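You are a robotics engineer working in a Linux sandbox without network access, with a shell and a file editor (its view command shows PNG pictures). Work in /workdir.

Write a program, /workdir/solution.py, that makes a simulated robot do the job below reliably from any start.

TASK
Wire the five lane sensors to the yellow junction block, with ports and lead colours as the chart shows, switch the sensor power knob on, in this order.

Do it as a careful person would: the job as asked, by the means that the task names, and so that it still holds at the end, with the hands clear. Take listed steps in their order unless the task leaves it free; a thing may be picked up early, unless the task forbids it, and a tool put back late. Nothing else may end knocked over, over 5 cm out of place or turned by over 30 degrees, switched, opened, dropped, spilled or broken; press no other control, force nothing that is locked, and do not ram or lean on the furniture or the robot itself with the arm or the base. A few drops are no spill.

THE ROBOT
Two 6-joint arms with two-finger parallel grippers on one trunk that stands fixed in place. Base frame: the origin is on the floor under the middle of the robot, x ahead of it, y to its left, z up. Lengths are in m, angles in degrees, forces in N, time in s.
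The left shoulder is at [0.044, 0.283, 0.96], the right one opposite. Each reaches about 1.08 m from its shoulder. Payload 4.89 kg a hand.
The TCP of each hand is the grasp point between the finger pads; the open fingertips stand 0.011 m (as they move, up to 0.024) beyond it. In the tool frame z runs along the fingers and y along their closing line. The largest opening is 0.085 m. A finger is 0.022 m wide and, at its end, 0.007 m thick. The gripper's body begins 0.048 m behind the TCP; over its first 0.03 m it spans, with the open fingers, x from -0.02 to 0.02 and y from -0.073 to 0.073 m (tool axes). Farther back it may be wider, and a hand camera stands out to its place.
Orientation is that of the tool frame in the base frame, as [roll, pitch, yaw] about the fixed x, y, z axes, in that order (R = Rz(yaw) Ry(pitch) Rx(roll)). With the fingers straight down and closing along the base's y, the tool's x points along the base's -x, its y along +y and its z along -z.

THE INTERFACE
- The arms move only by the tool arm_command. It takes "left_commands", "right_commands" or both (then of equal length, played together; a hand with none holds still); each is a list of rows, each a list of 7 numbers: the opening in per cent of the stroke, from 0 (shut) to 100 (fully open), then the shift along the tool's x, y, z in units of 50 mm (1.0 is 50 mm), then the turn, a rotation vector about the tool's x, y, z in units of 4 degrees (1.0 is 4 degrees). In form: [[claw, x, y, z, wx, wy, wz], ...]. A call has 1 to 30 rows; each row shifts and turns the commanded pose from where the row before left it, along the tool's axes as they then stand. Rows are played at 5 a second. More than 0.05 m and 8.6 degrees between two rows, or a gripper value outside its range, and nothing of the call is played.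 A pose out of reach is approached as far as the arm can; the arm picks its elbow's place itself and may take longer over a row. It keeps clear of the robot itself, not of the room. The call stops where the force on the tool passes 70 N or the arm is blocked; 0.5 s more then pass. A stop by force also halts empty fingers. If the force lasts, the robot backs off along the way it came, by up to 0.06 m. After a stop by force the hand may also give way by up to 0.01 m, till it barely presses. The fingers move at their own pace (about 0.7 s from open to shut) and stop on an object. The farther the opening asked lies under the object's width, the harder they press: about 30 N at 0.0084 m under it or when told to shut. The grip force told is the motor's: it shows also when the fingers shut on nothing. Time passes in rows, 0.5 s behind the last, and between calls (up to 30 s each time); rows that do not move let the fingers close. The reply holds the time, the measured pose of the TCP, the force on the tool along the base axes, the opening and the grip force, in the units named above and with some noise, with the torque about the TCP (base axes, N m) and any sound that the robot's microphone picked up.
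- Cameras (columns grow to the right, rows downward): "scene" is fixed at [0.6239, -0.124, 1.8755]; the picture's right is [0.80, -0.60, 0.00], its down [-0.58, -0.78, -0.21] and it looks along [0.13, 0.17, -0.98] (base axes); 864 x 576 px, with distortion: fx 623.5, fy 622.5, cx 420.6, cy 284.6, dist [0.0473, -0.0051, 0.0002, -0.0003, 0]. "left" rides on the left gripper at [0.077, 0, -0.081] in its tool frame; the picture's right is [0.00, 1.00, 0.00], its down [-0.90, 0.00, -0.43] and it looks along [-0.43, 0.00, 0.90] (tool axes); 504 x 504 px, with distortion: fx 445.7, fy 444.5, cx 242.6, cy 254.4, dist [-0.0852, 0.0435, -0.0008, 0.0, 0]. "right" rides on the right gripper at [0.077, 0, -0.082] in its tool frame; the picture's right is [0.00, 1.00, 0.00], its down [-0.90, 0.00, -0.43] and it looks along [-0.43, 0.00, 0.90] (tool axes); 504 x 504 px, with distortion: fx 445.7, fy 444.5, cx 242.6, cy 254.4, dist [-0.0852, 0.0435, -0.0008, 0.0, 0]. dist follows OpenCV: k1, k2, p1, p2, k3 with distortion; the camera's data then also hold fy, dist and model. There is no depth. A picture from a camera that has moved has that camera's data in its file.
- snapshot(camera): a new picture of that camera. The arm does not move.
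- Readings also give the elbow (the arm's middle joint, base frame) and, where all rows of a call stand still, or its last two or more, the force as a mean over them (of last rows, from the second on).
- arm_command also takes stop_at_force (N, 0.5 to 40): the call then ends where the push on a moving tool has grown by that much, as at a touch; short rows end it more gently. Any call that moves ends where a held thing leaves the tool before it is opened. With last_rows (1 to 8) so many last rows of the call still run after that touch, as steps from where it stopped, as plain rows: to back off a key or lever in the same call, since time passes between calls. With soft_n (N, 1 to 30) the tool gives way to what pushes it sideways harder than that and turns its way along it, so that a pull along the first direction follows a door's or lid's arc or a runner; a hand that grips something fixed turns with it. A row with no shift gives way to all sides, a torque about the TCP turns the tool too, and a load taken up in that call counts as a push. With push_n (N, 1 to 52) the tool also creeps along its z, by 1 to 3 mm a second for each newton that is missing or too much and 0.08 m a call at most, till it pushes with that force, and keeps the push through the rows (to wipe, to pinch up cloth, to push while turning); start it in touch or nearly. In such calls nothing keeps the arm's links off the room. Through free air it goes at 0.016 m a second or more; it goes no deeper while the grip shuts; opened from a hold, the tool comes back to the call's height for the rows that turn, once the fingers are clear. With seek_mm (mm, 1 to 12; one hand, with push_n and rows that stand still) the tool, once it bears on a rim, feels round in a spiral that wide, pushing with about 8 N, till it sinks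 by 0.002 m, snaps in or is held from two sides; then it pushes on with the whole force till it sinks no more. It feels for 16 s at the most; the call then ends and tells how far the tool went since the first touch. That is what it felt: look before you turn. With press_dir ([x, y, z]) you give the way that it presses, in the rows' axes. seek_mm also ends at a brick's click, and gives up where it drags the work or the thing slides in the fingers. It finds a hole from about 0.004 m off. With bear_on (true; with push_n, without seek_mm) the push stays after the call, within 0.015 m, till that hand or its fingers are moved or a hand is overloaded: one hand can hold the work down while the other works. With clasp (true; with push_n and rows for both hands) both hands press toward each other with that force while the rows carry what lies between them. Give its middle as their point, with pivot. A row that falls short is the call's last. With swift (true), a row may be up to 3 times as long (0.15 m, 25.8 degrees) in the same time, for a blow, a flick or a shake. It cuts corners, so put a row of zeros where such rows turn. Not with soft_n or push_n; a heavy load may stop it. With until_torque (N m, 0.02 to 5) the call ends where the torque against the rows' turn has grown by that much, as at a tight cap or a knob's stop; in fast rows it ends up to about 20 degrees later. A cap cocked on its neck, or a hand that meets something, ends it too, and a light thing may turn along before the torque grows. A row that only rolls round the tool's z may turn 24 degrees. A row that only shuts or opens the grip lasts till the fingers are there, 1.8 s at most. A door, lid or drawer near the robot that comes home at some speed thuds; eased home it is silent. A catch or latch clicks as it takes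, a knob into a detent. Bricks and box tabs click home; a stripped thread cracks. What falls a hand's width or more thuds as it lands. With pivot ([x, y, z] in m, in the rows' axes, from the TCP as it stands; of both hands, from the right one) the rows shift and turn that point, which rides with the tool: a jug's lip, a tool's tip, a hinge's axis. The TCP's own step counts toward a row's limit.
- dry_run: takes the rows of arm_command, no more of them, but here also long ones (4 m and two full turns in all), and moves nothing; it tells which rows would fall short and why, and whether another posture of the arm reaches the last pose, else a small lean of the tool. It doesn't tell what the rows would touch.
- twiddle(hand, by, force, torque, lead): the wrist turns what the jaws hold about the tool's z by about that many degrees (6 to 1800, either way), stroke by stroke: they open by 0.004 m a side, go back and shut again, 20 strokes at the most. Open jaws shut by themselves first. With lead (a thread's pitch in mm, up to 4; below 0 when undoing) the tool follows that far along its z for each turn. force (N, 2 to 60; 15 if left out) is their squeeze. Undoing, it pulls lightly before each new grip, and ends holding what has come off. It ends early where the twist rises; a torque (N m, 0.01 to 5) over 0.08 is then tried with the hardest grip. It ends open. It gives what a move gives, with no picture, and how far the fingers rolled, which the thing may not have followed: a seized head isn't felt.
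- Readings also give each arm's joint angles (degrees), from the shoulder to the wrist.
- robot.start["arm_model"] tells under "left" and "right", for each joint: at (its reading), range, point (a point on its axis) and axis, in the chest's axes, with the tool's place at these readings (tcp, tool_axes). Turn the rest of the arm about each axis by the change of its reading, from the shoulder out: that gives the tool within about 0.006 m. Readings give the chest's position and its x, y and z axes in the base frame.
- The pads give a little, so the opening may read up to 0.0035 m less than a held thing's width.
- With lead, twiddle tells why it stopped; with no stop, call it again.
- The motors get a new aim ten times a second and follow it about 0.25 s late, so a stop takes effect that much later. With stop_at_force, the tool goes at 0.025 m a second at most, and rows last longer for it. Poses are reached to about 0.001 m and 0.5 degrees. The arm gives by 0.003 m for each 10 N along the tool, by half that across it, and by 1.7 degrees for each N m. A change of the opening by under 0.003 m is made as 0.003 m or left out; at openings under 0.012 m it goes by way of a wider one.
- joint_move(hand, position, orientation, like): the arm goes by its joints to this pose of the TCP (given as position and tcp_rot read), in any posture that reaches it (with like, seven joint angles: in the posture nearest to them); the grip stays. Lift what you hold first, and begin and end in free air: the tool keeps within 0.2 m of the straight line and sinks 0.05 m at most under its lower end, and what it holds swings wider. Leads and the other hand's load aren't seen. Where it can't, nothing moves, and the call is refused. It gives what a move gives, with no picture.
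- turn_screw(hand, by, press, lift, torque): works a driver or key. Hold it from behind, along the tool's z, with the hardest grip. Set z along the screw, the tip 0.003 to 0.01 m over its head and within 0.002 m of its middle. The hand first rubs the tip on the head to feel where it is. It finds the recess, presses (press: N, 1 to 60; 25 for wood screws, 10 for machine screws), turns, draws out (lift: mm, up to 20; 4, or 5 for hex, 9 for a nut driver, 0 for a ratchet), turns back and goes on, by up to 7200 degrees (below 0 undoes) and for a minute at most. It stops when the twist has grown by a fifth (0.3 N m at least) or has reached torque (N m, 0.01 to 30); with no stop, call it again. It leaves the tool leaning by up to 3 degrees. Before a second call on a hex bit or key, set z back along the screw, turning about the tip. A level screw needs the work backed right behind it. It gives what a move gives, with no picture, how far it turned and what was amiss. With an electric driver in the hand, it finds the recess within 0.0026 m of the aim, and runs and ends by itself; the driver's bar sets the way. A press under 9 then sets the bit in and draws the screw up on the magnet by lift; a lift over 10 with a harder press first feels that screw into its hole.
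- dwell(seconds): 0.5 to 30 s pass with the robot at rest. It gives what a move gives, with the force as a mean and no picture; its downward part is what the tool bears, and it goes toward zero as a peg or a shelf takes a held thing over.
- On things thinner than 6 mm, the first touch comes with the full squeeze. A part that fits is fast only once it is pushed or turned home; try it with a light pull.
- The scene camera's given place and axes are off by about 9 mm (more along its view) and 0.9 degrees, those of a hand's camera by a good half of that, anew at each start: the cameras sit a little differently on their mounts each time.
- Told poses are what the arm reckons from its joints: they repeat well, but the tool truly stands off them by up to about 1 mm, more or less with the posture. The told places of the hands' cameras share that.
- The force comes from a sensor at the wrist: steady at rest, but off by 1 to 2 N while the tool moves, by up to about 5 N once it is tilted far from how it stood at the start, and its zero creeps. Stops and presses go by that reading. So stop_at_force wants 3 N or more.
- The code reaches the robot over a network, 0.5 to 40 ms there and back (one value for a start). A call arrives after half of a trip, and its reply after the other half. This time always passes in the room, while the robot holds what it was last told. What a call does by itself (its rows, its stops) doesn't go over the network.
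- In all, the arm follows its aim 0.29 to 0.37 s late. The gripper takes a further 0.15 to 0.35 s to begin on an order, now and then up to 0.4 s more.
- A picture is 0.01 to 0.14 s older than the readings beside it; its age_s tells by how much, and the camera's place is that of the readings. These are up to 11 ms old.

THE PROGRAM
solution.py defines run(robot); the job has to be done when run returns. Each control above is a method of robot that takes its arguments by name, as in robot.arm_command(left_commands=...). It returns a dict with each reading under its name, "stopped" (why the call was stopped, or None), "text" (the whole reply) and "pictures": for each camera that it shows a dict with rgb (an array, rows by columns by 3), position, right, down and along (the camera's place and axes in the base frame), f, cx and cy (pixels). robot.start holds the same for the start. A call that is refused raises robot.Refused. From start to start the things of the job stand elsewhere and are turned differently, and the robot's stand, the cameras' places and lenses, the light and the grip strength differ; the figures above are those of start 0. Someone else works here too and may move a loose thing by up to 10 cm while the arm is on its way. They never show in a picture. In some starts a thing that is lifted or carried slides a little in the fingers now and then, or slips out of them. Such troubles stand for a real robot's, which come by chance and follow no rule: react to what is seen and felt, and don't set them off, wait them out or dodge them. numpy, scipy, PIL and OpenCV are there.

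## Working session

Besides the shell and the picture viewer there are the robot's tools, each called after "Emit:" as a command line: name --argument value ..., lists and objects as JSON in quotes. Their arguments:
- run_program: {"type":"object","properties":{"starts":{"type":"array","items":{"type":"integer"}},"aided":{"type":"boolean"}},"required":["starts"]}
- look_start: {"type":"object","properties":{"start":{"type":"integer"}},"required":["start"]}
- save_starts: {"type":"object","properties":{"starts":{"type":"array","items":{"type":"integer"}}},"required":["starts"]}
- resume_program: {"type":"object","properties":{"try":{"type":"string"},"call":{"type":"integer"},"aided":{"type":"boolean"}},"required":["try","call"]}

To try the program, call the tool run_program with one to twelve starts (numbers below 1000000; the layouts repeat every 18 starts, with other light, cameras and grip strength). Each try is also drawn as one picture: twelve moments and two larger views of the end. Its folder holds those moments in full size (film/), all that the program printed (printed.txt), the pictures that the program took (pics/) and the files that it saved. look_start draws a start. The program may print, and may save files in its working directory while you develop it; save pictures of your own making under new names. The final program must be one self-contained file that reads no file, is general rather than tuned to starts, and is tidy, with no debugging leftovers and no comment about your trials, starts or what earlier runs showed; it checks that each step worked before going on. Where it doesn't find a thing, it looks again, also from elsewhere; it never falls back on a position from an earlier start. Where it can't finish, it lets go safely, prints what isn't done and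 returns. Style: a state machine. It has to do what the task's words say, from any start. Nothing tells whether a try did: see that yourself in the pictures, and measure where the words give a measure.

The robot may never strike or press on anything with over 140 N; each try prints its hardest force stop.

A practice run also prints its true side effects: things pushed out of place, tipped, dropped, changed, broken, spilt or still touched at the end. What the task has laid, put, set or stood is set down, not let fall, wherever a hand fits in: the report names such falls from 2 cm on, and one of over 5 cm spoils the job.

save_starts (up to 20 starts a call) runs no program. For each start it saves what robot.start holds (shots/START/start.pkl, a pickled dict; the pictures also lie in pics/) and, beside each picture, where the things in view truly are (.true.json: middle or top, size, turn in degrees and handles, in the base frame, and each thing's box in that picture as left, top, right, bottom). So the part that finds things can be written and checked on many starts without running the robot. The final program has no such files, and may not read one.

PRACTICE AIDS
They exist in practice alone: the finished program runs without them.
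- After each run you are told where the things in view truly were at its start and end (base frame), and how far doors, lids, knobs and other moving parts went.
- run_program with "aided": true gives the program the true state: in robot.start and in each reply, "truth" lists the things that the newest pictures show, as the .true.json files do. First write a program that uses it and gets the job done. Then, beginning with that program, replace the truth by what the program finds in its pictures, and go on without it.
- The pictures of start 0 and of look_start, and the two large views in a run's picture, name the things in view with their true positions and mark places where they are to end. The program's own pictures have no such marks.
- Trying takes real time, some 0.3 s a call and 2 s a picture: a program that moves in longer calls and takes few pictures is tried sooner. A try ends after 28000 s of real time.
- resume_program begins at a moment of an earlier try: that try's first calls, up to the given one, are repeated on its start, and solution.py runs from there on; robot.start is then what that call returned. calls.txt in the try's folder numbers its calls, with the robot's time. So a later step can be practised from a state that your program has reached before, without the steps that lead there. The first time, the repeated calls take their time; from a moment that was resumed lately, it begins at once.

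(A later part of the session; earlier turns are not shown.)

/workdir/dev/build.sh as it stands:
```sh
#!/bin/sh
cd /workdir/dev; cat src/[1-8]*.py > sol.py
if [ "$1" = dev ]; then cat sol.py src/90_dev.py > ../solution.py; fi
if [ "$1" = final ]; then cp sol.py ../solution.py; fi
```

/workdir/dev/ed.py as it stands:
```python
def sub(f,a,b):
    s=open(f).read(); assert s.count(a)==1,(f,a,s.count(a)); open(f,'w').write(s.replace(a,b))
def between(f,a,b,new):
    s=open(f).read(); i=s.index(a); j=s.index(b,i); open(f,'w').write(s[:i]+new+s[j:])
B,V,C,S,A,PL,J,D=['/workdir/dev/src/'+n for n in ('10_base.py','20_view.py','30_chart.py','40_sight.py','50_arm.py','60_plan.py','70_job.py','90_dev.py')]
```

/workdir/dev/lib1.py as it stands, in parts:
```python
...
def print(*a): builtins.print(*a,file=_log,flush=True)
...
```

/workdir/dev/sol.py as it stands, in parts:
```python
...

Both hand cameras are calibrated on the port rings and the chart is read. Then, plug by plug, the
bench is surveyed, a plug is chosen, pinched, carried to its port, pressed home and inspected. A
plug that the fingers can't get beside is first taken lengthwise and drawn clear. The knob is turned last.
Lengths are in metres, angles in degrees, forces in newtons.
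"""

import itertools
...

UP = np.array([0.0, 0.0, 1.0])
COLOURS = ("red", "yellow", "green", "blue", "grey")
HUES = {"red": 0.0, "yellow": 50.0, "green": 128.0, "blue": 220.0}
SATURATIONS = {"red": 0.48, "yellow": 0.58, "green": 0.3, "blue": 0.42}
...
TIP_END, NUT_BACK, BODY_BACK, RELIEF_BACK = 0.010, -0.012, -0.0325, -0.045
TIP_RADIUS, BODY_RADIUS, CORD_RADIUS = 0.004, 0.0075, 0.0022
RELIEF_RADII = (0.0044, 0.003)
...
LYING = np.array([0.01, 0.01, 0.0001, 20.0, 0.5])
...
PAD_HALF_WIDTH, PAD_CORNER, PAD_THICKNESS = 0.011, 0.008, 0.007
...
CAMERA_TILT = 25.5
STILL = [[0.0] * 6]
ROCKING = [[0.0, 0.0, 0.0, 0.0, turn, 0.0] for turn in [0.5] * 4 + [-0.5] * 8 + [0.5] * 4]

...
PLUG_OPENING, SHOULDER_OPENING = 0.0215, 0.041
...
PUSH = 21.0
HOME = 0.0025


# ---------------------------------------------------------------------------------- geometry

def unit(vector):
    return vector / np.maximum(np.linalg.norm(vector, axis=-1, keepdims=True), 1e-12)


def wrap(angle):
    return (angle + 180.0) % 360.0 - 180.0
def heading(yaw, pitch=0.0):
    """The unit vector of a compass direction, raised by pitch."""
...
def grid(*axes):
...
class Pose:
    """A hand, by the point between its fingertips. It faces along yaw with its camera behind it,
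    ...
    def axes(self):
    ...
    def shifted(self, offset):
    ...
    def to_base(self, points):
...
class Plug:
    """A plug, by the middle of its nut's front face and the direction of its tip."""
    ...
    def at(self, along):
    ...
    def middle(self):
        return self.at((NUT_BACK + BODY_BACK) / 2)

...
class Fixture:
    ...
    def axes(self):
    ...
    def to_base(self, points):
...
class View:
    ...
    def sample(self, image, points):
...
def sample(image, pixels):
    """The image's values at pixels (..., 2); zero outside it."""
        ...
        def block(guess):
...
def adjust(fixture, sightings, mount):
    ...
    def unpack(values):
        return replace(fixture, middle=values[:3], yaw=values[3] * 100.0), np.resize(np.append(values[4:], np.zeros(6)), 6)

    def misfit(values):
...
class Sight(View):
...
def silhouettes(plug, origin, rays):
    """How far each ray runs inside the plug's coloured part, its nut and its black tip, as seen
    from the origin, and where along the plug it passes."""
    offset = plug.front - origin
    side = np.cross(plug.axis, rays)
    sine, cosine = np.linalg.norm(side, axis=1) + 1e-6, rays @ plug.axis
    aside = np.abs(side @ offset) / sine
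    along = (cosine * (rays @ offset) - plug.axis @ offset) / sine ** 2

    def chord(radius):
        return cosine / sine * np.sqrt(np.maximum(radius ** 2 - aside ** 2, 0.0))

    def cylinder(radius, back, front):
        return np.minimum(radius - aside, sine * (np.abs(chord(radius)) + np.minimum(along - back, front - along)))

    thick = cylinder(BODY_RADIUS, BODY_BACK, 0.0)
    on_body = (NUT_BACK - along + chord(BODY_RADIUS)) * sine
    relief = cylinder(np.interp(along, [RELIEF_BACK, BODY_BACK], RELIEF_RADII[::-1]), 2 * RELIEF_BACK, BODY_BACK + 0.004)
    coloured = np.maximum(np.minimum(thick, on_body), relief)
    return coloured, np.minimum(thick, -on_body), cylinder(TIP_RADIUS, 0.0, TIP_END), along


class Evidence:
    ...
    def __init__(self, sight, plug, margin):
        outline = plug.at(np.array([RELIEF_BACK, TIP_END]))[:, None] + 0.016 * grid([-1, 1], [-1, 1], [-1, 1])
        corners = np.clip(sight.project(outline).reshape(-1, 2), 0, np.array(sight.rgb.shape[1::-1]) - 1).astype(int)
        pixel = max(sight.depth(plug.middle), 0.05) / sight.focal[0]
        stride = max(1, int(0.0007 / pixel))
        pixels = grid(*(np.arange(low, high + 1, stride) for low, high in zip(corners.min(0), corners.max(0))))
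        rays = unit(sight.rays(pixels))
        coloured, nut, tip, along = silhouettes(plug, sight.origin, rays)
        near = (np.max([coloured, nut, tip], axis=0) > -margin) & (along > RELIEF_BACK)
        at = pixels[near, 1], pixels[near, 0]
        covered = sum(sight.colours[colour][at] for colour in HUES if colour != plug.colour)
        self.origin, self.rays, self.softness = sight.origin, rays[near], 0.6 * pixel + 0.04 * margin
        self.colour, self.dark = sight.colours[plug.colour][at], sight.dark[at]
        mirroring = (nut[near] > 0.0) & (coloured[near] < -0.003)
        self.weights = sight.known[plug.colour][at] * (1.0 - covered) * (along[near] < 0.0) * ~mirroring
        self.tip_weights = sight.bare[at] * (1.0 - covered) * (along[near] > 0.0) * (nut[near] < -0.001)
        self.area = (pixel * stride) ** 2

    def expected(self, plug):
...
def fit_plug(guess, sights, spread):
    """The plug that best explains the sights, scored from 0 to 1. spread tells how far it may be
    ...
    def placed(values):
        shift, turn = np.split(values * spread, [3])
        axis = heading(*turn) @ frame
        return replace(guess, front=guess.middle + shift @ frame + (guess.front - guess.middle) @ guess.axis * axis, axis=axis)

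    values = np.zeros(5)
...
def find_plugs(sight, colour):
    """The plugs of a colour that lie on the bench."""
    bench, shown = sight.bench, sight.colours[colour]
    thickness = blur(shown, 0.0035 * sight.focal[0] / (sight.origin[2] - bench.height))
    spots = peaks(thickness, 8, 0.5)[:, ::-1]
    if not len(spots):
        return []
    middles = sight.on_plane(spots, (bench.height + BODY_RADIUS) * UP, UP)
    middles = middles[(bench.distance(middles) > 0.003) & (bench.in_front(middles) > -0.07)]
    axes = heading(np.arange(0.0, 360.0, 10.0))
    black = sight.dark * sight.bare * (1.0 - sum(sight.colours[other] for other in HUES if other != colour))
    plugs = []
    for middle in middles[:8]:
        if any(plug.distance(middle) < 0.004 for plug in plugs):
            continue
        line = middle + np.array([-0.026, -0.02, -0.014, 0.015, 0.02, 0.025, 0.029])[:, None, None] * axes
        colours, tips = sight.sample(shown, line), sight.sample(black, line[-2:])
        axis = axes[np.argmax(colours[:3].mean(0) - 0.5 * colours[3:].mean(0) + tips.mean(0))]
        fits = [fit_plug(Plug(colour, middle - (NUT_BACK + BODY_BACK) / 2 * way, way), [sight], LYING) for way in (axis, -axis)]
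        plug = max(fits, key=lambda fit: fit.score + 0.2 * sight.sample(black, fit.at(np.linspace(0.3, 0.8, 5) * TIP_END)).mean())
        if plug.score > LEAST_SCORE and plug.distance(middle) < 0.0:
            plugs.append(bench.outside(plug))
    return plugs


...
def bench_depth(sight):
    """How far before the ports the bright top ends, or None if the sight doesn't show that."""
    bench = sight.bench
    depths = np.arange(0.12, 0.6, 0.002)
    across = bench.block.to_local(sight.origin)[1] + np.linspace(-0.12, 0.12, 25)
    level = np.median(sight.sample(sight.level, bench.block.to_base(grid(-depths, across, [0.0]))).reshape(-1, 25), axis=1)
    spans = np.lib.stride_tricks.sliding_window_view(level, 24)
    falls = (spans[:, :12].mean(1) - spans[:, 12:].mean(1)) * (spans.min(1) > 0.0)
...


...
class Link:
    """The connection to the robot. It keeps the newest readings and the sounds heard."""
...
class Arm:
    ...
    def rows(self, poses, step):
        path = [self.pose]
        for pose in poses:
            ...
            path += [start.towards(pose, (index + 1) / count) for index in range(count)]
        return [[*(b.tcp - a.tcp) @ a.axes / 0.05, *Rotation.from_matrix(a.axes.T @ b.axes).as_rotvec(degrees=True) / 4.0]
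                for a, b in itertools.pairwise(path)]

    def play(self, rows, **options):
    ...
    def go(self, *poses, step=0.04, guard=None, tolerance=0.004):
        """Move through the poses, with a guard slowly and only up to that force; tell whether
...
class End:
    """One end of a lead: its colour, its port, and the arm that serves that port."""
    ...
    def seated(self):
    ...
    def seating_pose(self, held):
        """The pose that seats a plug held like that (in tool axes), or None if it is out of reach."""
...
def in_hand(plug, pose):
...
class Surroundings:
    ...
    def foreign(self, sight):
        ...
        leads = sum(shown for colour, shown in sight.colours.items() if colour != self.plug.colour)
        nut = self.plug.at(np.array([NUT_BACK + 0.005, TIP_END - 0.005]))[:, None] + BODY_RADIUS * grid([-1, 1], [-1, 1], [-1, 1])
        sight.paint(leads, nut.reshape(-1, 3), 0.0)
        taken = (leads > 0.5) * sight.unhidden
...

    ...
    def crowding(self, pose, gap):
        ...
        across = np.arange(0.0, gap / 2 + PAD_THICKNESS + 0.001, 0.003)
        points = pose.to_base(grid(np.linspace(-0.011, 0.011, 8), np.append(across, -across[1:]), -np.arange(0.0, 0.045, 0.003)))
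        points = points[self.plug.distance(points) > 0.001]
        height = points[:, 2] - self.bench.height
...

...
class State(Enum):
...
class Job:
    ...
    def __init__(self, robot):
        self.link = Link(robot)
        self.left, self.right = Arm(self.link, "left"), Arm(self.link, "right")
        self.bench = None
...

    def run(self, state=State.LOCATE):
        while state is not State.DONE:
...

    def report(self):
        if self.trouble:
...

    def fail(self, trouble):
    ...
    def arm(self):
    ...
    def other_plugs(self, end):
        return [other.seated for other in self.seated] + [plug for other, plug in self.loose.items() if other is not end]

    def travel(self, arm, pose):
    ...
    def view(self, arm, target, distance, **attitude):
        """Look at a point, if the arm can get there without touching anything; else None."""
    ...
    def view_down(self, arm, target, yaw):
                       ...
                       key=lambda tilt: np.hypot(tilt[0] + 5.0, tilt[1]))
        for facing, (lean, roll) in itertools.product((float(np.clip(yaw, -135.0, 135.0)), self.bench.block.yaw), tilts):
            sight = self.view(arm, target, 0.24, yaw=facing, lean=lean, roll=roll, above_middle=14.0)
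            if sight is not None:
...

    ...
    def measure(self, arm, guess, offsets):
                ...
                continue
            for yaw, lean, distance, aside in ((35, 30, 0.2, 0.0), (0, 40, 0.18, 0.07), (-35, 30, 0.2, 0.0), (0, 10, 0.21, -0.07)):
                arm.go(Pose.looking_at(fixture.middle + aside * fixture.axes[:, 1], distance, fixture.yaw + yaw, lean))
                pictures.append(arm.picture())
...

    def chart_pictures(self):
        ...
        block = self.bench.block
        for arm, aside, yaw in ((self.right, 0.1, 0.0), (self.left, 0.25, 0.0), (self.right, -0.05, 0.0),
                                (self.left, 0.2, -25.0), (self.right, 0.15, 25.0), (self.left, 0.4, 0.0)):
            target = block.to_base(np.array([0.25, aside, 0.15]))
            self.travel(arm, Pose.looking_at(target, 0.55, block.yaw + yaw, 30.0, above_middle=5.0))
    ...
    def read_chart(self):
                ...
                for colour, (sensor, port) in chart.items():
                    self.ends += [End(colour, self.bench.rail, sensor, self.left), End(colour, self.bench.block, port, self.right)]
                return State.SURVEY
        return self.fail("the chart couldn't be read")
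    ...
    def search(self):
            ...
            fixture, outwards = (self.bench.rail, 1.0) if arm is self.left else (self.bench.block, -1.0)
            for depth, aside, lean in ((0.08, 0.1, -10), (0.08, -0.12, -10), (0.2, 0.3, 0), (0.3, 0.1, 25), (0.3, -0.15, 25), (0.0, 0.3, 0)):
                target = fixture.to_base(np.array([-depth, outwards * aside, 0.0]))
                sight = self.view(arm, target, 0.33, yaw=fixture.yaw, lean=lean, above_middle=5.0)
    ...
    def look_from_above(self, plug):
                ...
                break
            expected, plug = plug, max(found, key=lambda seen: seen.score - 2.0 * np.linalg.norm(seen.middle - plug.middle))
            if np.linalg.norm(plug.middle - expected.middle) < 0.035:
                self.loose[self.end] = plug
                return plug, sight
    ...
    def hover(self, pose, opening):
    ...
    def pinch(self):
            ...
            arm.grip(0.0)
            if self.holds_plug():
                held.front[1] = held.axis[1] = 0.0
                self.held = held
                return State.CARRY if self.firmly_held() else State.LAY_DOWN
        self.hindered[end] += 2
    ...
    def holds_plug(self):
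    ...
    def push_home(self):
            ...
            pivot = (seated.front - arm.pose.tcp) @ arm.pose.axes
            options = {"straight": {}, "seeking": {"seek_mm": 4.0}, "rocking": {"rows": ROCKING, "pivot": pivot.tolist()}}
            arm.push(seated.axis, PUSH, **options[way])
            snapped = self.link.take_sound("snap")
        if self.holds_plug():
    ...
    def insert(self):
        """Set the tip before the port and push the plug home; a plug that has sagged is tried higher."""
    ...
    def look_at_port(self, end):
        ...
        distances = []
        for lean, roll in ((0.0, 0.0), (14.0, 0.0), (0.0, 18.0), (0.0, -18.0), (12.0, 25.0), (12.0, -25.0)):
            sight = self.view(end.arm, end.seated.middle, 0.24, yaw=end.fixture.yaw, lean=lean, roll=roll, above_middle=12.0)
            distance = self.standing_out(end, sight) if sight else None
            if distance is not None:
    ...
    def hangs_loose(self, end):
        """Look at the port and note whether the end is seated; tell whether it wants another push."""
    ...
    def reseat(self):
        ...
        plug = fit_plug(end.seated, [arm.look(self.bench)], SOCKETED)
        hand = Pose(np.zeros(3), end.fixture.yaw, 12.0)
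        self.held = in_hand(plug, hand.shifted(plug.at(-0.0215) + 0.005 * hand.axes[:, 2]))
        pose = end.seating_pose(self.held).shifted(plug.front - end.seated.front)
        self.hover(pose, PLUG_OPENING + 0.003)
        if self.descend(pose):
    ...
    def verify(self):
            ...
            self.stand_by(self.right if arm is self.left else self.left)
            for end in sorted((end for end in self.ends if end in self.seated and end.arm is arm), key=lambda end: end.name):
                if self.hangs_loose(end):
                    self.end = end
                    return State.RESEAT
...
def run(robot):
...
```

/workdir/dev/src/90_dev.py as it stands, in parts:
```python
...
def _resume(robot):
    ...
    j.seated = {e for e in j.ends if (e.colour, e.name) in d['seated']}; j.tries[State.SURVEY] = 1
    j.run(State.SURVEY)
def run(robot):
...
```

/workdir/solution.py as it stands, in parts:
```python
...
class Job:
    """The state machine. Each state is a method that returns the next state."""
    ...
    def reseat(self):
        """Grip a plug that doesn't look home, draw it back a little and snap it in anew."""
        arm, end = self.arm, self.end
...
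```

```bash
cd /workdir && cp -r dev/src dev/src_run019 && cat > dev/e_final1.py <<'E'
from ed import *
between(B,'Both hand cameras are calibrated','Lengths are in metres','''Both hand cameras are calibrated on the port rings and the chart is read. Then, plug by plug, the
bench is surveyed, a plug is chosen, pinched, carried to its port, pressed home and inspected. A
plug that the fingers can't get beside is first taken lengthwise and drawn clear. The knob is
turned last, once all ten plugs are seen to be home.

''')
sub(V,'''        return replace(fixture, middle=values[:3], yaw=values[3] * 100.0), np.resize(np.append(values[4:], np.zeros(6)), 6)
''','''        camera = np.zeros(6) if mount is None else values[4:]
        return replace(fixture, middle=values[:3], yaw=values[3] * 100.0), camera
''')
sub(S,'''    relief = cylinder(np.interp(along, [RELIEF_BACK, BODY_BACK], RELIEF_RADII[::-1]), 2 * RELIEF_BACK, BODY_BACK + 0.004)
''','''    taper = np.interp(along, [RELIEF_BACK, BODY_BACK], RELIEF_RADII[::-1])
    relief = cylinder(taper, 2 * RELIEF_BACK, BODY_BACK + 0.004)
''')
sub(S,'''        return replace(guess, front=guess.middle + shift @ frame + (guess.front - guess.middle) @ guess.axis * axis, axis=axis)
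''','''        return replace(guess, front=guess.middle + shift @ frame - BODY_MIDDLE * axis, axis=axis)
''')
sub(B,'''TIP_RADIUS, BODY_RADIUS''','''BODY_MIDDLE = (NUT_BACK + BODY_BACK) / 2
TIP_RADIUS, BODY_RADIUS''')
sub(B,'''        return self.at((NUT_BACK + BODY_BACK) / 2)''','''        return self.at(BODY_MIDDLE)''')
sub(S,'''        fits = [fit_plug(Plug(colour, middle - (NUT_BACK + BODY_BACK) / 2 * way, way), [sight], LYING) for way in (axis, -axis)]
        plug = max(fits, key=lambda fit: fit.score + 0.2 * sight.sample(black, fit.at(np.linspace(0.3, 0.8, 5) * TIP_END)).mean())
''','''        fits = [fit_plug(Plug(colour, middle - BODY_MIDDLE * way, way), [sight], LYING) for way in (axis, -axis)]
        plug = max(fits, key=lambda fit: fit.score + 0.2 * sight.sample(black, fit.at(tip)).mean())
''')
sub(S,'''    axes = heading(np.arange(0.0, 360.0, 10.0))
''','''    axes, tip = heading(np.arange(0.0, 360.0, 10.0)), np.linspace(0.3, 0.8, 5) * TIP_END
''')
sub(S,'''    level = np.median(sight.sample(sight.level, bench.block.to_base(grid(-depths, across, [0.0]))).reshape(-1, 25), axis=1)
''','''    points = bench.block.to_base(grid(-depths, across, [0.0])).reshape(len(depths), -1, 3)
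    level = np.median(sight.sample(sight.level, points), axis=1)
''')
sub(A,'''        return [[*(b.tcp - a.tcp) @ a.axes / 0.05, *Rotation.from_matrix(a.axes.T @ b.axes).as_rotvec(degrees=True) / 4.0]
                for a, b in itertools.pairwise(path)]
''','''        return [[*(b.tcp - a.tcp) @ a.axes / ROW_SHIFT,
                 *Rotation.from_matrix(a.axes.T @ b.axes).as_rotvec(degrees=True) / ROW_TURN]
                for a, b in itertools.pairwise(path)]
''')
sub(B,'''STILL = [[0.0] * 6]
''','''
# Rows of a command, without the opening: their units, a rest, and a rocking about the closing line.
ROW_SHIFT, ROW_TURN = 0.05, 4.0
STILL = [[0.0] * 6]
''')
sub(PL,'''        nut = self.plug.at(np.array([NUT_BACK + 0.005, TIP_END - 0.005]))[:, None] + BODY_RADIUS * grid([-1, 1], [-1, 1], [-1, 1])
''','''        nut = self.plug.at(np.array([NUT_BACK + 0.005, TIP_END - 0.005]))[:, None] + BODY_RADIUS * CUBE
''')
sub(S,'''0.016 * grid([-1, 1], [-1, 1], [-1, 1])''','''0.016 * CUBE''')
sub(B,'''UP = np.array([0.0, 0.0, 1.0])
''','''UP = np.array([0.0, 0.0, 1.0])
CUBE = np.array(list(itertools.product((-1.0, 1.0), repeat=3)))
''')
sub(PL,'''        points = pose.to_base(grid(np.linspace(-0.011, 0.011, 8), np.append(across, -across[1:]), -np.arange(0.0, 0.045, 0.003)))
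''','''        along = np.linspace(-PAD_HALF_WIDTH, PAD_HALF_WIDTH, 8)
        points = pose.to_base(grid(along, np.append(across, -across[1:]), -np.arange(0.0, 0.045, 0.003)))
''')
sub(J,'''        return [other.seated for other in self.seated] + [plug for other, plug in self.loose.items() if other is not end]
''','''        loose = [plug for other, plug in self.loose.items() if other is not end]
        return [other.seated for other in self.seated] + loose
''')
sub(J,'''        for facing, (lean, roll) in itertools.product((float(np.clip(yaw, -135.0, 135.0)), self.bench.block.yaw), tilts):
''','''        facings = (float(np.clip(yaw, -135.0, 135.0)), self.bench.block.yaw)
        for facing, (lean, roll) in itertools.product(facings, tilts):
''')
sub(J,'''            for yaw, lean, distance, aside in ((35, 30, 0.2, 0.0), (0, 40, 0.18, 0.07), (-35, 30, 0.2, 0.0), (0, 10, 0.21, -0.07)):
''','''            for yaw, lean, distance, aside in CALIBRATION_VIEWS:
''')
sub(J,'''        for arm, aside, yaw in ((self.right, 0.1, 0.0), (self.left, 0.25, 0.0), (self.right, -0.05, 0.0),
                                (self.left, 0.2, -25.0), (self.right, 0.15, 25.0), (self.left, 0.4, 0.0)):
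''','''        for arm, (aside, yaw) in zip(itertools.cycle((self.right, self.left)), CHART_VIEWS):
''')
sub(J,'''                    self.ends += [End(colour, self.bench.rail, sensor, self.left), End(colour, self.bench.block, port, self.right)]
''','''                    self.ends.append(End(colour, self.bench.rail, sensor, self.left))
                    self.ends.append(End(colour, self.bench.block, port, self.right))
''')
sub(J,'''            for depth, aside, lean in ((0.08, 0.1, -10), (0.08, -0.12, -10), (0.2, 0.3, 0), (0.3, 0.1, 25), (0.3, -0.15, 25), (0.0, 0.3, 0)):
''','''            for depth, aside, lean in SEARCH_VIEWS:
''')
sub(J,'''        for lean, roll in ((0.0, 0.0), (14.0, 0.0), (0.0, 18.0), (0.0, -18.0), (12.0, 25.0), (12.0, -25.0)):
            sight = self.view(end.arm, end.seated.middle, 0.24, yaw=end.fixture.yaw, lean=lean, roll=roll, above_middle=12.0)
''','''        for lean, roll in PORT_VIEWS:
            sight = self.view(end.arm, end.seated.middle, 0.24, yaw=end.fixture.yaw, lean=lean, roll=roll,
                              above_middle=12.0)
''')
sub(B,'''HOME = 0.0025
''','''HOME = 0.0025

# Where the hand cameras look from, relative to a fixture.
CALIBRATION_VIEWS = ((35, 30, 0.2, 0.0), (0, 40, 0.18, 0.07),  # yaw, lean, distance, aside
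                     (-35, 30, 0.2, 0.0), (0, 10, 0.21, -0.07))
CHART_VIEWS = ((0.1, 0), (0.25, 0), (-0.05, 0), (0.2, -25), (0.15, 25), (0.4, 0))  # aside, yaw
SEARCH_VIEWS = ((0.08, 0.1, -10), (0.08, -0.12, -10), (0.2, 0.3, 0),  # in front, outwards, lean
                (0.3, 0.1, 25), (0.3, -0.15, 25), (0.0, 0.3, 0))
PORT_VIEWS = ((0, 0), (14, 0), (0, 18), (0, -18), (12, 25), (12, -25))  # lean, roll
''')
sub(J,'''            expected, plug = plug, max(found, key=lambda seen: seen.score - 2.0 * np.linalg.norm(seen.middle - plug.middle))
            if np.linalg.norm(plug.middle - expected.middle) < 0.035:
''','''            expected = plug.middle
            plug = max(found, key=lambda seen: seen.score - 2.0 * np.linalg.norm(seen.middle - expected))
            if np.linalg.norm(plug.middle - expected) < 0.035:
''')
sub(J,'''            options = {"straight": {}, "seeking": {"seek_mm": 4.0}, "rocking": {"rows": ROCKING, "pivot": pivot.tolist()}}
''','''            options = {"straight": {}, "seeking": {"seek_mm": 4.0},
                       "rocking": {"rows": ROCKING, "pivot": pivot.tolist()}}
''')
sub(J,'''            for end in sorted((end for end in self.ends if end in self.seated and end.arm is arm), key=lambda end: end.name):
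                if self.hangs_loose(end):
''','''            for end in sorted(self.seated, key=lambda end: end.name):
                if end.arm is arm and self.hangs_loose(end):
''')
between(J,'''        hand = Pose(np.zeros(3), end.fixture.yaw, 12.0)
''','''        self.hover(pose, PLUG_OPENING + 0.003)''','''        for lean in (12.0, 22.0, 32.0):
            hand = Pose(np.zeros(3), end.fixture.yaw, lean)
            held = in_hand(plug, hand.shifted(plug.at(-0.0215) + 0.005 * hand.axes[:, 2]))
            seating = end.seating_pose(held)
            if seating is not None:
                break
        else:
            return self.fail(f"{end} is out of reach")
        pose = seating.shifted(plug.front - end.seated.front)
''')
sub(J,'''            if self.holds_plug():
                arm.go(arm.pose.shifted(-0.005 * end.seated.axis), step=0.002)
''','''            if self.holds_plug():
                self.hand, self.held = pose, held
                arm.go(arm.pose.shifted(-0.005 * end.seated.axis), step=0.002)
''')
between(J,'''    def run(self, state=State.LOCATE):''','''    def report(self):''','''    def run(self):
        while self.state is not State.DONE:
            self.tries[self.state] += 1
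            try:
                self.state = getattr(self, self.state.name.lower())()
            except self.link.robot.Refused as refusal:
                self.trouble = f"the robot refused a call: {refusal}"
                self.state = {State.GIVE_UP: State.PARK, State.PARK: State.DONE}.get(self.state, State.GIVE_UP)
        self.report()

''')
sub(J,'''        self.link = Link(robot)
''','''        self.state = State.LOCATE
        self.link = Link(robot)
''')
sub(D,"    j.run(State.SURVEY)","    j.state = State.SURVEY; j.run()")
E
PYTHONPATH=dev:$PYTHONPATH python dev/e_final1.py && sh dev/build.sh && awk 'length>120{print FILENAME": "FNR": "length}' dev/src/[1-7]*.py; python -c "import sys; sys.path.insert(0,'dev'); import sol; print('ok')"; diff -r dev/src_run019 dev/src | wc -l; ls dev/*.py | tr '\n' ' '
```

```text
ok
172
dev/ba0.py dev/ba1.py dev/c1.py dev/c2.py dev/e1.py dev/e2.py dev/e3.py dev/e4.py dev/e5.py dev/e_final1.py dev/ed.py dev/fm.py dev/g1.py dev/ih.py dev/lib0.py dev/lib1.py dev/mont.py dev/mt.py dev/seq.py dev/sg.py dev/sh.py dev/show.py dev/sol.py dev/sol_old.py dev/t1.py dev/t10.py dev/t11.py dev/t2.py dev/t20.py dev/t21.py dev/t22.py dev/t23.py dev/t24.py dev/t25.py dev/t26.py dev/t27.py dev/t2b.py dev/t3.py dev/t4.py dev/t5.py dev/t6.py dev/t7.py dev/t8.py dev/t9.py dev/tab.py dev/tl.py dev/tv.py dev/x_head.py 
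```

```bash
cd /workdir && sh dev/build.sh dev && cat >> solution.py <<'E'


# ---- forced rare paths
_rc = read_chart; _F = Counter()
def read_chart(rgb):
    _F['chart'] += 1
    r = _rc(rgb)
    return None if _F['chart'] < 3 else r
_lp = Job.look_at_port
def _lp2(self, end):
    d = _lp(self, end); _F[end] += 1
    return 0.004 if _F[end] == 1 and end.name in '15BF' and d is not None else d
Job.look_at_port = _lp2
_sp = Job.sure_of_a_plug
def _sp2(self):
    _F['sure'] += 1
    return False if 3 <= _F['sure'] <= 11 else _sp(self)
Job.sure_of_a_plug = _sp2
E
```

```text
(no output)
```

Emit:
run_program --starts '[140,147]'

```text
start 140: the simulator could not run this start; take another

start 147: the program ran to its end; ended at 932 s after 392 calls; force stops 0; side effects: none; picture: runs/020_start147/film.png
truly, at the start (base frame, m): yellow lead middle [0.712, 0.154, 0.745]; yellow plug middle [0.708, 0.495, 0.747], turned 177.0 degrees; yellow plug middle [0.718, -0.186, 0.748], turned 1.0 degrees; red lead middle [0.641, -0.04, 0.744]; red plug middle [0.672, 0.313, 0.747], turned 175.0 degrees; red plug middle [0.612, -0.393, 0.747], turned -4.0 degrees; blue lead middle [0.67, -0.038, 0.743]; blue plug middle [0.602, 0.297, 0.747], turned 28.0 degrees; blue plug middle [0.739, -0.374, 0.747], turned 17.0 degrees; green lead middle [0.699, -0.037, 0.744]; green plug middle [0.755, 0.312, 0.747], turned 168.0 degrees; green plug middle [0.654, -0.384, 0.747], turned -179.0 degrees; grey lead middle [0.84, 0.005, 0.743]; grey plug middle [0.827, 0.348, 0.747], turned 176.0 degrees; grey plug middle [0.855, -0.337, 0.747], turned 179.0 degrees; sensor power knob middle [0.918, -0.125, 0.829], turned to 0.0 degrees (shut 0.0, open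 90.0)
truly, at the end (base frame, m): yellow lead middle [0.728, 0.056, 0.755]; yellow plug middle [0.853, 0.3, 0.78], turned 89.0 degrees; yellow plug middle [0.853, -0.197, 0.78], turned 90.0 degrees; red lead middle [0.715, 0.126, 0.755]; red plug middle [0.853, 0.365, 0.78], turned -90.0 degrees; red plug middle [0.853, -0.101, 0.78], turned -91.0 degrees; blue lead middle [0.707, -0.03, 0.755]; blue plug middle [0.853, 0.17, 0.78], turned -79.0 degrees; blue plug middle [0.853, -0.244, 0.78], turned -83.0 degrees; green lead middle [0.762, -0.042, 0.753]; green plug middle [0.853, 0.105, 0.78], turned -86.0 degrees; green plug middle [0.853, -0.053, 0.78], turned -91.0 degrees; grey lead middle [0.726, 0.038, 0.754]; grey plug middle [0.853, 0.235, 0.78], turned 77.0 degrees; grey plug middle [0.853, -0.005, 0.78], turned -96.0 degrees; sensor power knob middle [0.918, -0.125, 0.829], turned to 90.0 degrees (shut 0.0, open 90.0)
truly, parts that move: sensor power knob turns from 0 (shut) to 90 (open) degrees: 0 at the start, 0 to 90 on the way, 90 at the end
All five sensors are wired and the power is on.
```

```bash
cd /workdir && ls runs | tail -3; ls runs/020_start140 2>/dev/null | head; grep -n -A14 "== RESEAT" runs/020_start147/log.txt | cut -c1-200 | head -80; grep -n "chart\|SEARCH\|END" runs/020_start147/log.txt | cut -c1-200
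```

```text
019_start131
019_start132
020_start147
53:106 == RESEAT green 5 h0 call 59
54-106     pic p023_reseat_left
55-113   descend True [-0.6 -0.   0.1] [-0.8, 0.1, -0.8]
56-115     grip 0.0 gap 0.0152 f 33.3 [-1.7, 1.0, -0.6]
57-119     ! left 8.0  ([849.6 105.  774.8] y0 l12 r0) F [-6.8, 2.3, 0.4] gap 0.0149 None 
58-121     ! left 21.0  ([849.7 105.  774.9] y0 l11 r0) F [-20.4, 4.5, 2.4] gap 0.0149 None 
59-125     ! left 21.0 rock ([851.2 104.9 774.4] y0 l11 r0) F [-16.8, 3.5, 1.0] gap 0.0149 None 
60-141     ! left 21.0 seek ([851.5 104.5 774.1] y0 l12 r-3) F [-5.9, 2.6, -0.7] gap 0.0149 None 
61-145     ! left 21.0 rock ([852.3 104.5 774.2] y0 l11 r-3) F [-18.8, 4.6, 0.4] gap 0.0149 None 
62-146     ! left 2.0  ([852.3 104.5 774. ] y0 l12 r-3) F [-2.3, 3.2, -0.6] gap 0.0149 None 
63-151 == INSPECT green 5 h0 call 73
64-153     pic p024_inspect_left
65-153   out green 5 -1.1
66-153 == SURVEY  call 75
67-157     pic p025_survey_left
--
138:369 == RESEAT green B h0 call 143
139-369     pic p046_reseat_right
140-376   descend True [ 0.7 -0.5 -0.4] [-0.1, 0.0, 0.5]
141-378     grip 0.0 gap 0.0152 f 32.7 [0.1, 2.3, 0.2]
142-381     ! right 8.0  ([850.7 -53.1 774. ] y-0 l12 r0) F [-6.4, 0.7, 2.3] gap 0.0149 None 
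143-383     ! right 21.0  ([850.7 -53.  774.1] y-0 l11 r-0) F [-22.1, -1.3, 4.7] gap 0.0149 None 
144-387     ! right 21.0 rock ([852.3 -53.  773.5] y-0 l12 r-0) F [-18.1, -1.4, 2.9] gap 0.0149 None 
145-395     ! right 21.0 seek ([852.  -52.5 774. ] y-1 l10 r0) F [-2.3, -0.1, 2.4] gap 0.0149 None stopped in row 7 (right hand): it sank and bears again, or is held from two sides; the commanded pose
146-399     ! right 21.0 rock ([853.3 -52.9 773.4] y-1 l9 r0) F [-17.0, -2.1, 3.3] gap 0.0149 None 
147-400     ! right 2.0  ([853.2 -52.9 773.2] y-1 l10 r0) F [-3.7, 0.2, 0.2] gap 0.0149 None 
148-404 == INSPECT green B h0 call 157
149-406     pic p047_inspect_right
150-406   out green B -1.2
151-406 == SURVEY  call 159
152-410     pic p048_survey_left
--
239:567 == RESEAT red 1 h0 call 231
240-567     pic p068_reseat_left
241-573   descend True [-0.6 -0.5  0.4] [0.2, 0.4, 0.1]
242-576     grip 0.0 gap 0.0152 f 32.5 [-1.0, 2.9, -0.4]
243-579     ! left 8.0  ([849.7 364.7 775.1] y0 l12 r-0) F [-7.8, 1.2, 2.4] gap 0.0149 None 
244-581     ! left 21.0  ([849.7 364.9 775.2] y0 l11 r-0) F [-20.1, 2.4, 4.2] gap 0.0149 None 
245-585     ! left 21.0 rock ([851.  365.2 774.7] y0 l11 r0) F [-18.9, 2.0, 2.0] gap 0.0149 None 
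246-602     ! left 21.0 seek ([850.8 365.1 774.8] y-0 l11 r-1) F [-6.7, -3.8, -2.6] gap 0.0149 None 
247-606     ! left 21.0 rock ([851.7 365.3 775.1] y-0 l11 r-1) F [-17.7, -4.5, -0.8] gap 0.0149 None 
248-607     ! left 2.0  ([851.7 365.3 775. ] y-0 l12 r-1) F [-4.4, -5.4, -3.7] gap 0.0149 None 
249-611 == INSPECT red 1 h0 call 245
250-613     pic p069_inspect_left
251-613   out red 1 -1.3
252-613 == SURVEY  call 247
253-617     pic p070_survey_left
--
360:825 == RESEAT blue F h0 call 341
361-825     pic p095_reseat_right
362-832   descend True [0.5 0.  0.2] [0.6, -0.3, 0.4]
363-833     grip 0.0 gap 0.0149 f 33.1 [-0.2, 1.1, 0.1]
364-837     ! right 8.0  ([ 849.8 -245.2  774.7] y-0 l12 r-0) F [-6.3, 0.6, 0.7] gap 0.0149 None 
365-839     ! right 21.0  ([ 849.9 -245.1  774.9] y0 l11 r-0) F [-22.6, 0.2, 3.5] gap 0.0149 None 
366-843     ! right 21.0 rock ([ 851.5 -245.1  774. ] y0 l12 r-0) F [-18.1, 0.5, 0.9] gap 0.0149 None 
367-860     ! right 21.0 seek ([ 851.4 -244.7  774.2] y-1 l10 r-2) F [-10.7, -1.5, 1.9] gap 0.0149 None 
368-864     ! right 21.0 rock ([ 852.7 -244.8  773.6] y-2 l10 r-1) F [-19.8, -2.1, 3.6] gap 0.0149 None 
369-865     ! right 2.0  ([ 852.8 -244.7  773.5] y-2 l10 r-1) F [-2.1, 0.7, 0.1] gap 0.0149 None 
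370-869 == INSPECT blue F h0 call 355
371-871     pic p096_inspect_right
372-871   out blue F -1.0
373-871 == SURVEY  call 357
374-871 == VERIFY  call 357
16:35     pic p012_read_chart_scene
17:35   chart {'red': ('1', 'C'), 'yellow': ('2', 'E'), 'grey': ('3', 'A'), 'blue': ('4', 'F'), 'green': ('5', 'B')}
18:38     pic p013_read_chart_right
19:38   chart {'red': ('1', 'C'), 'yellow': ('2', 'E'), 'grey': ('3', 'A'), 'blue': ('4', 'F'), 'green': ('5', 'B')}
20:45     pic p014_read_chart_left
21:45   chart None
22:51     pic p015_read_chart_right
23:51   chart None
24:56     pic p016_read_chart_left
25:56   chart {'red': ('1', 'C'), 'yellow': ('2', 'E'), 'grey': ('3', 'A'), 'blue': ('4', 'F'), 'green': ('5', 'B')}
97:215 == SEARCH  call 102
404:932 END cpu 97
```

View /workdir/runs/020_start147/film.png

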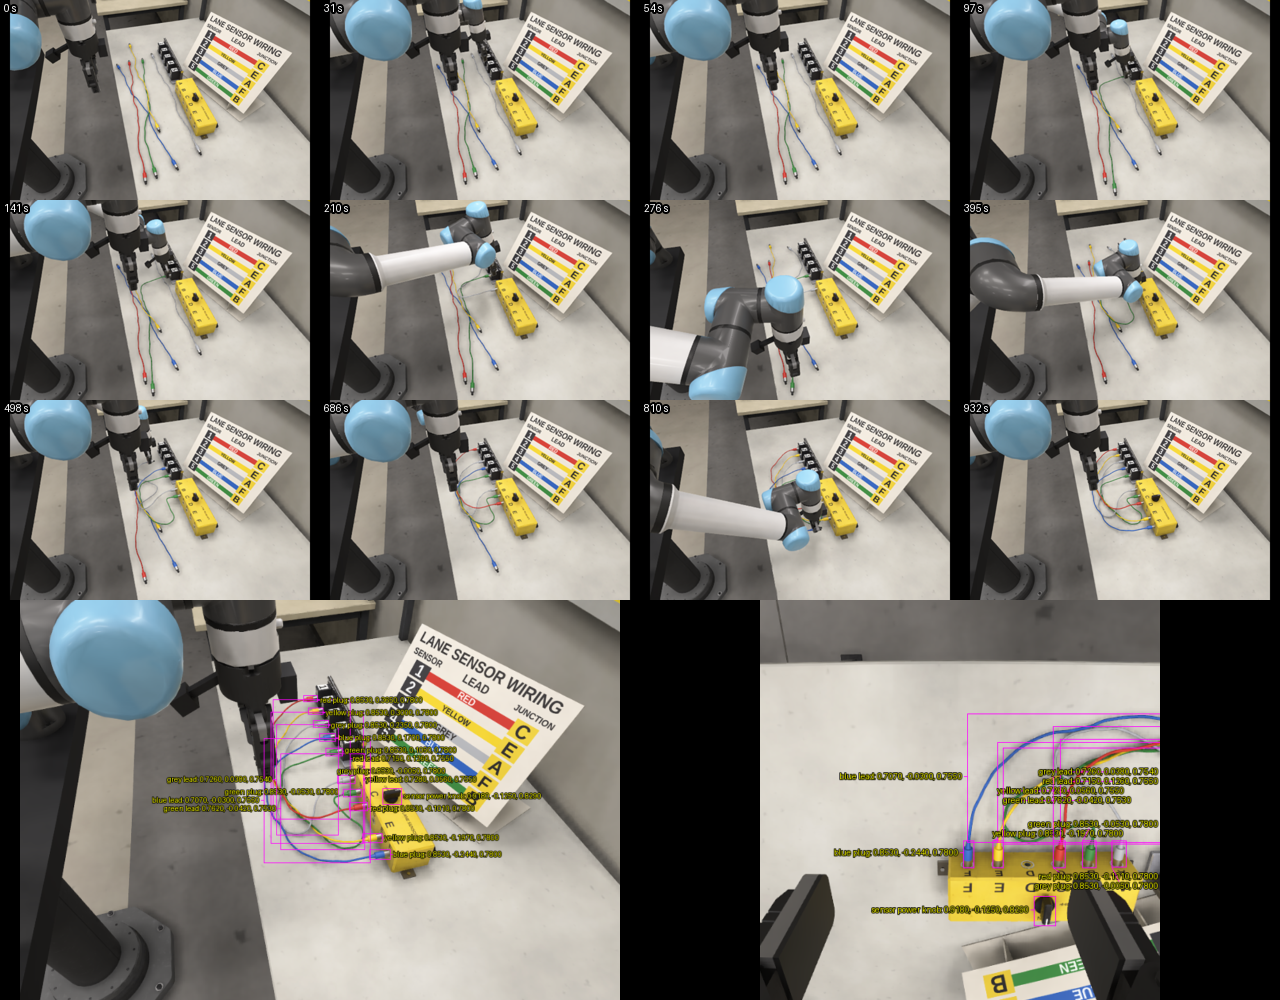

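```bash
cd /workdir && python - <<'E'
import sys; sys.path.insert(0,'dev')
from ed import *
sub(J,'''"""Grip a plug that doesn't look home, draw it back a little and snap it in anew."""''','''"""Grip a plug that doesn't look home, ease it back and push it in anew."""''')
E
sh dev/build.sh dev; grep -c "forced rare" solution.py
```

```text
0
```

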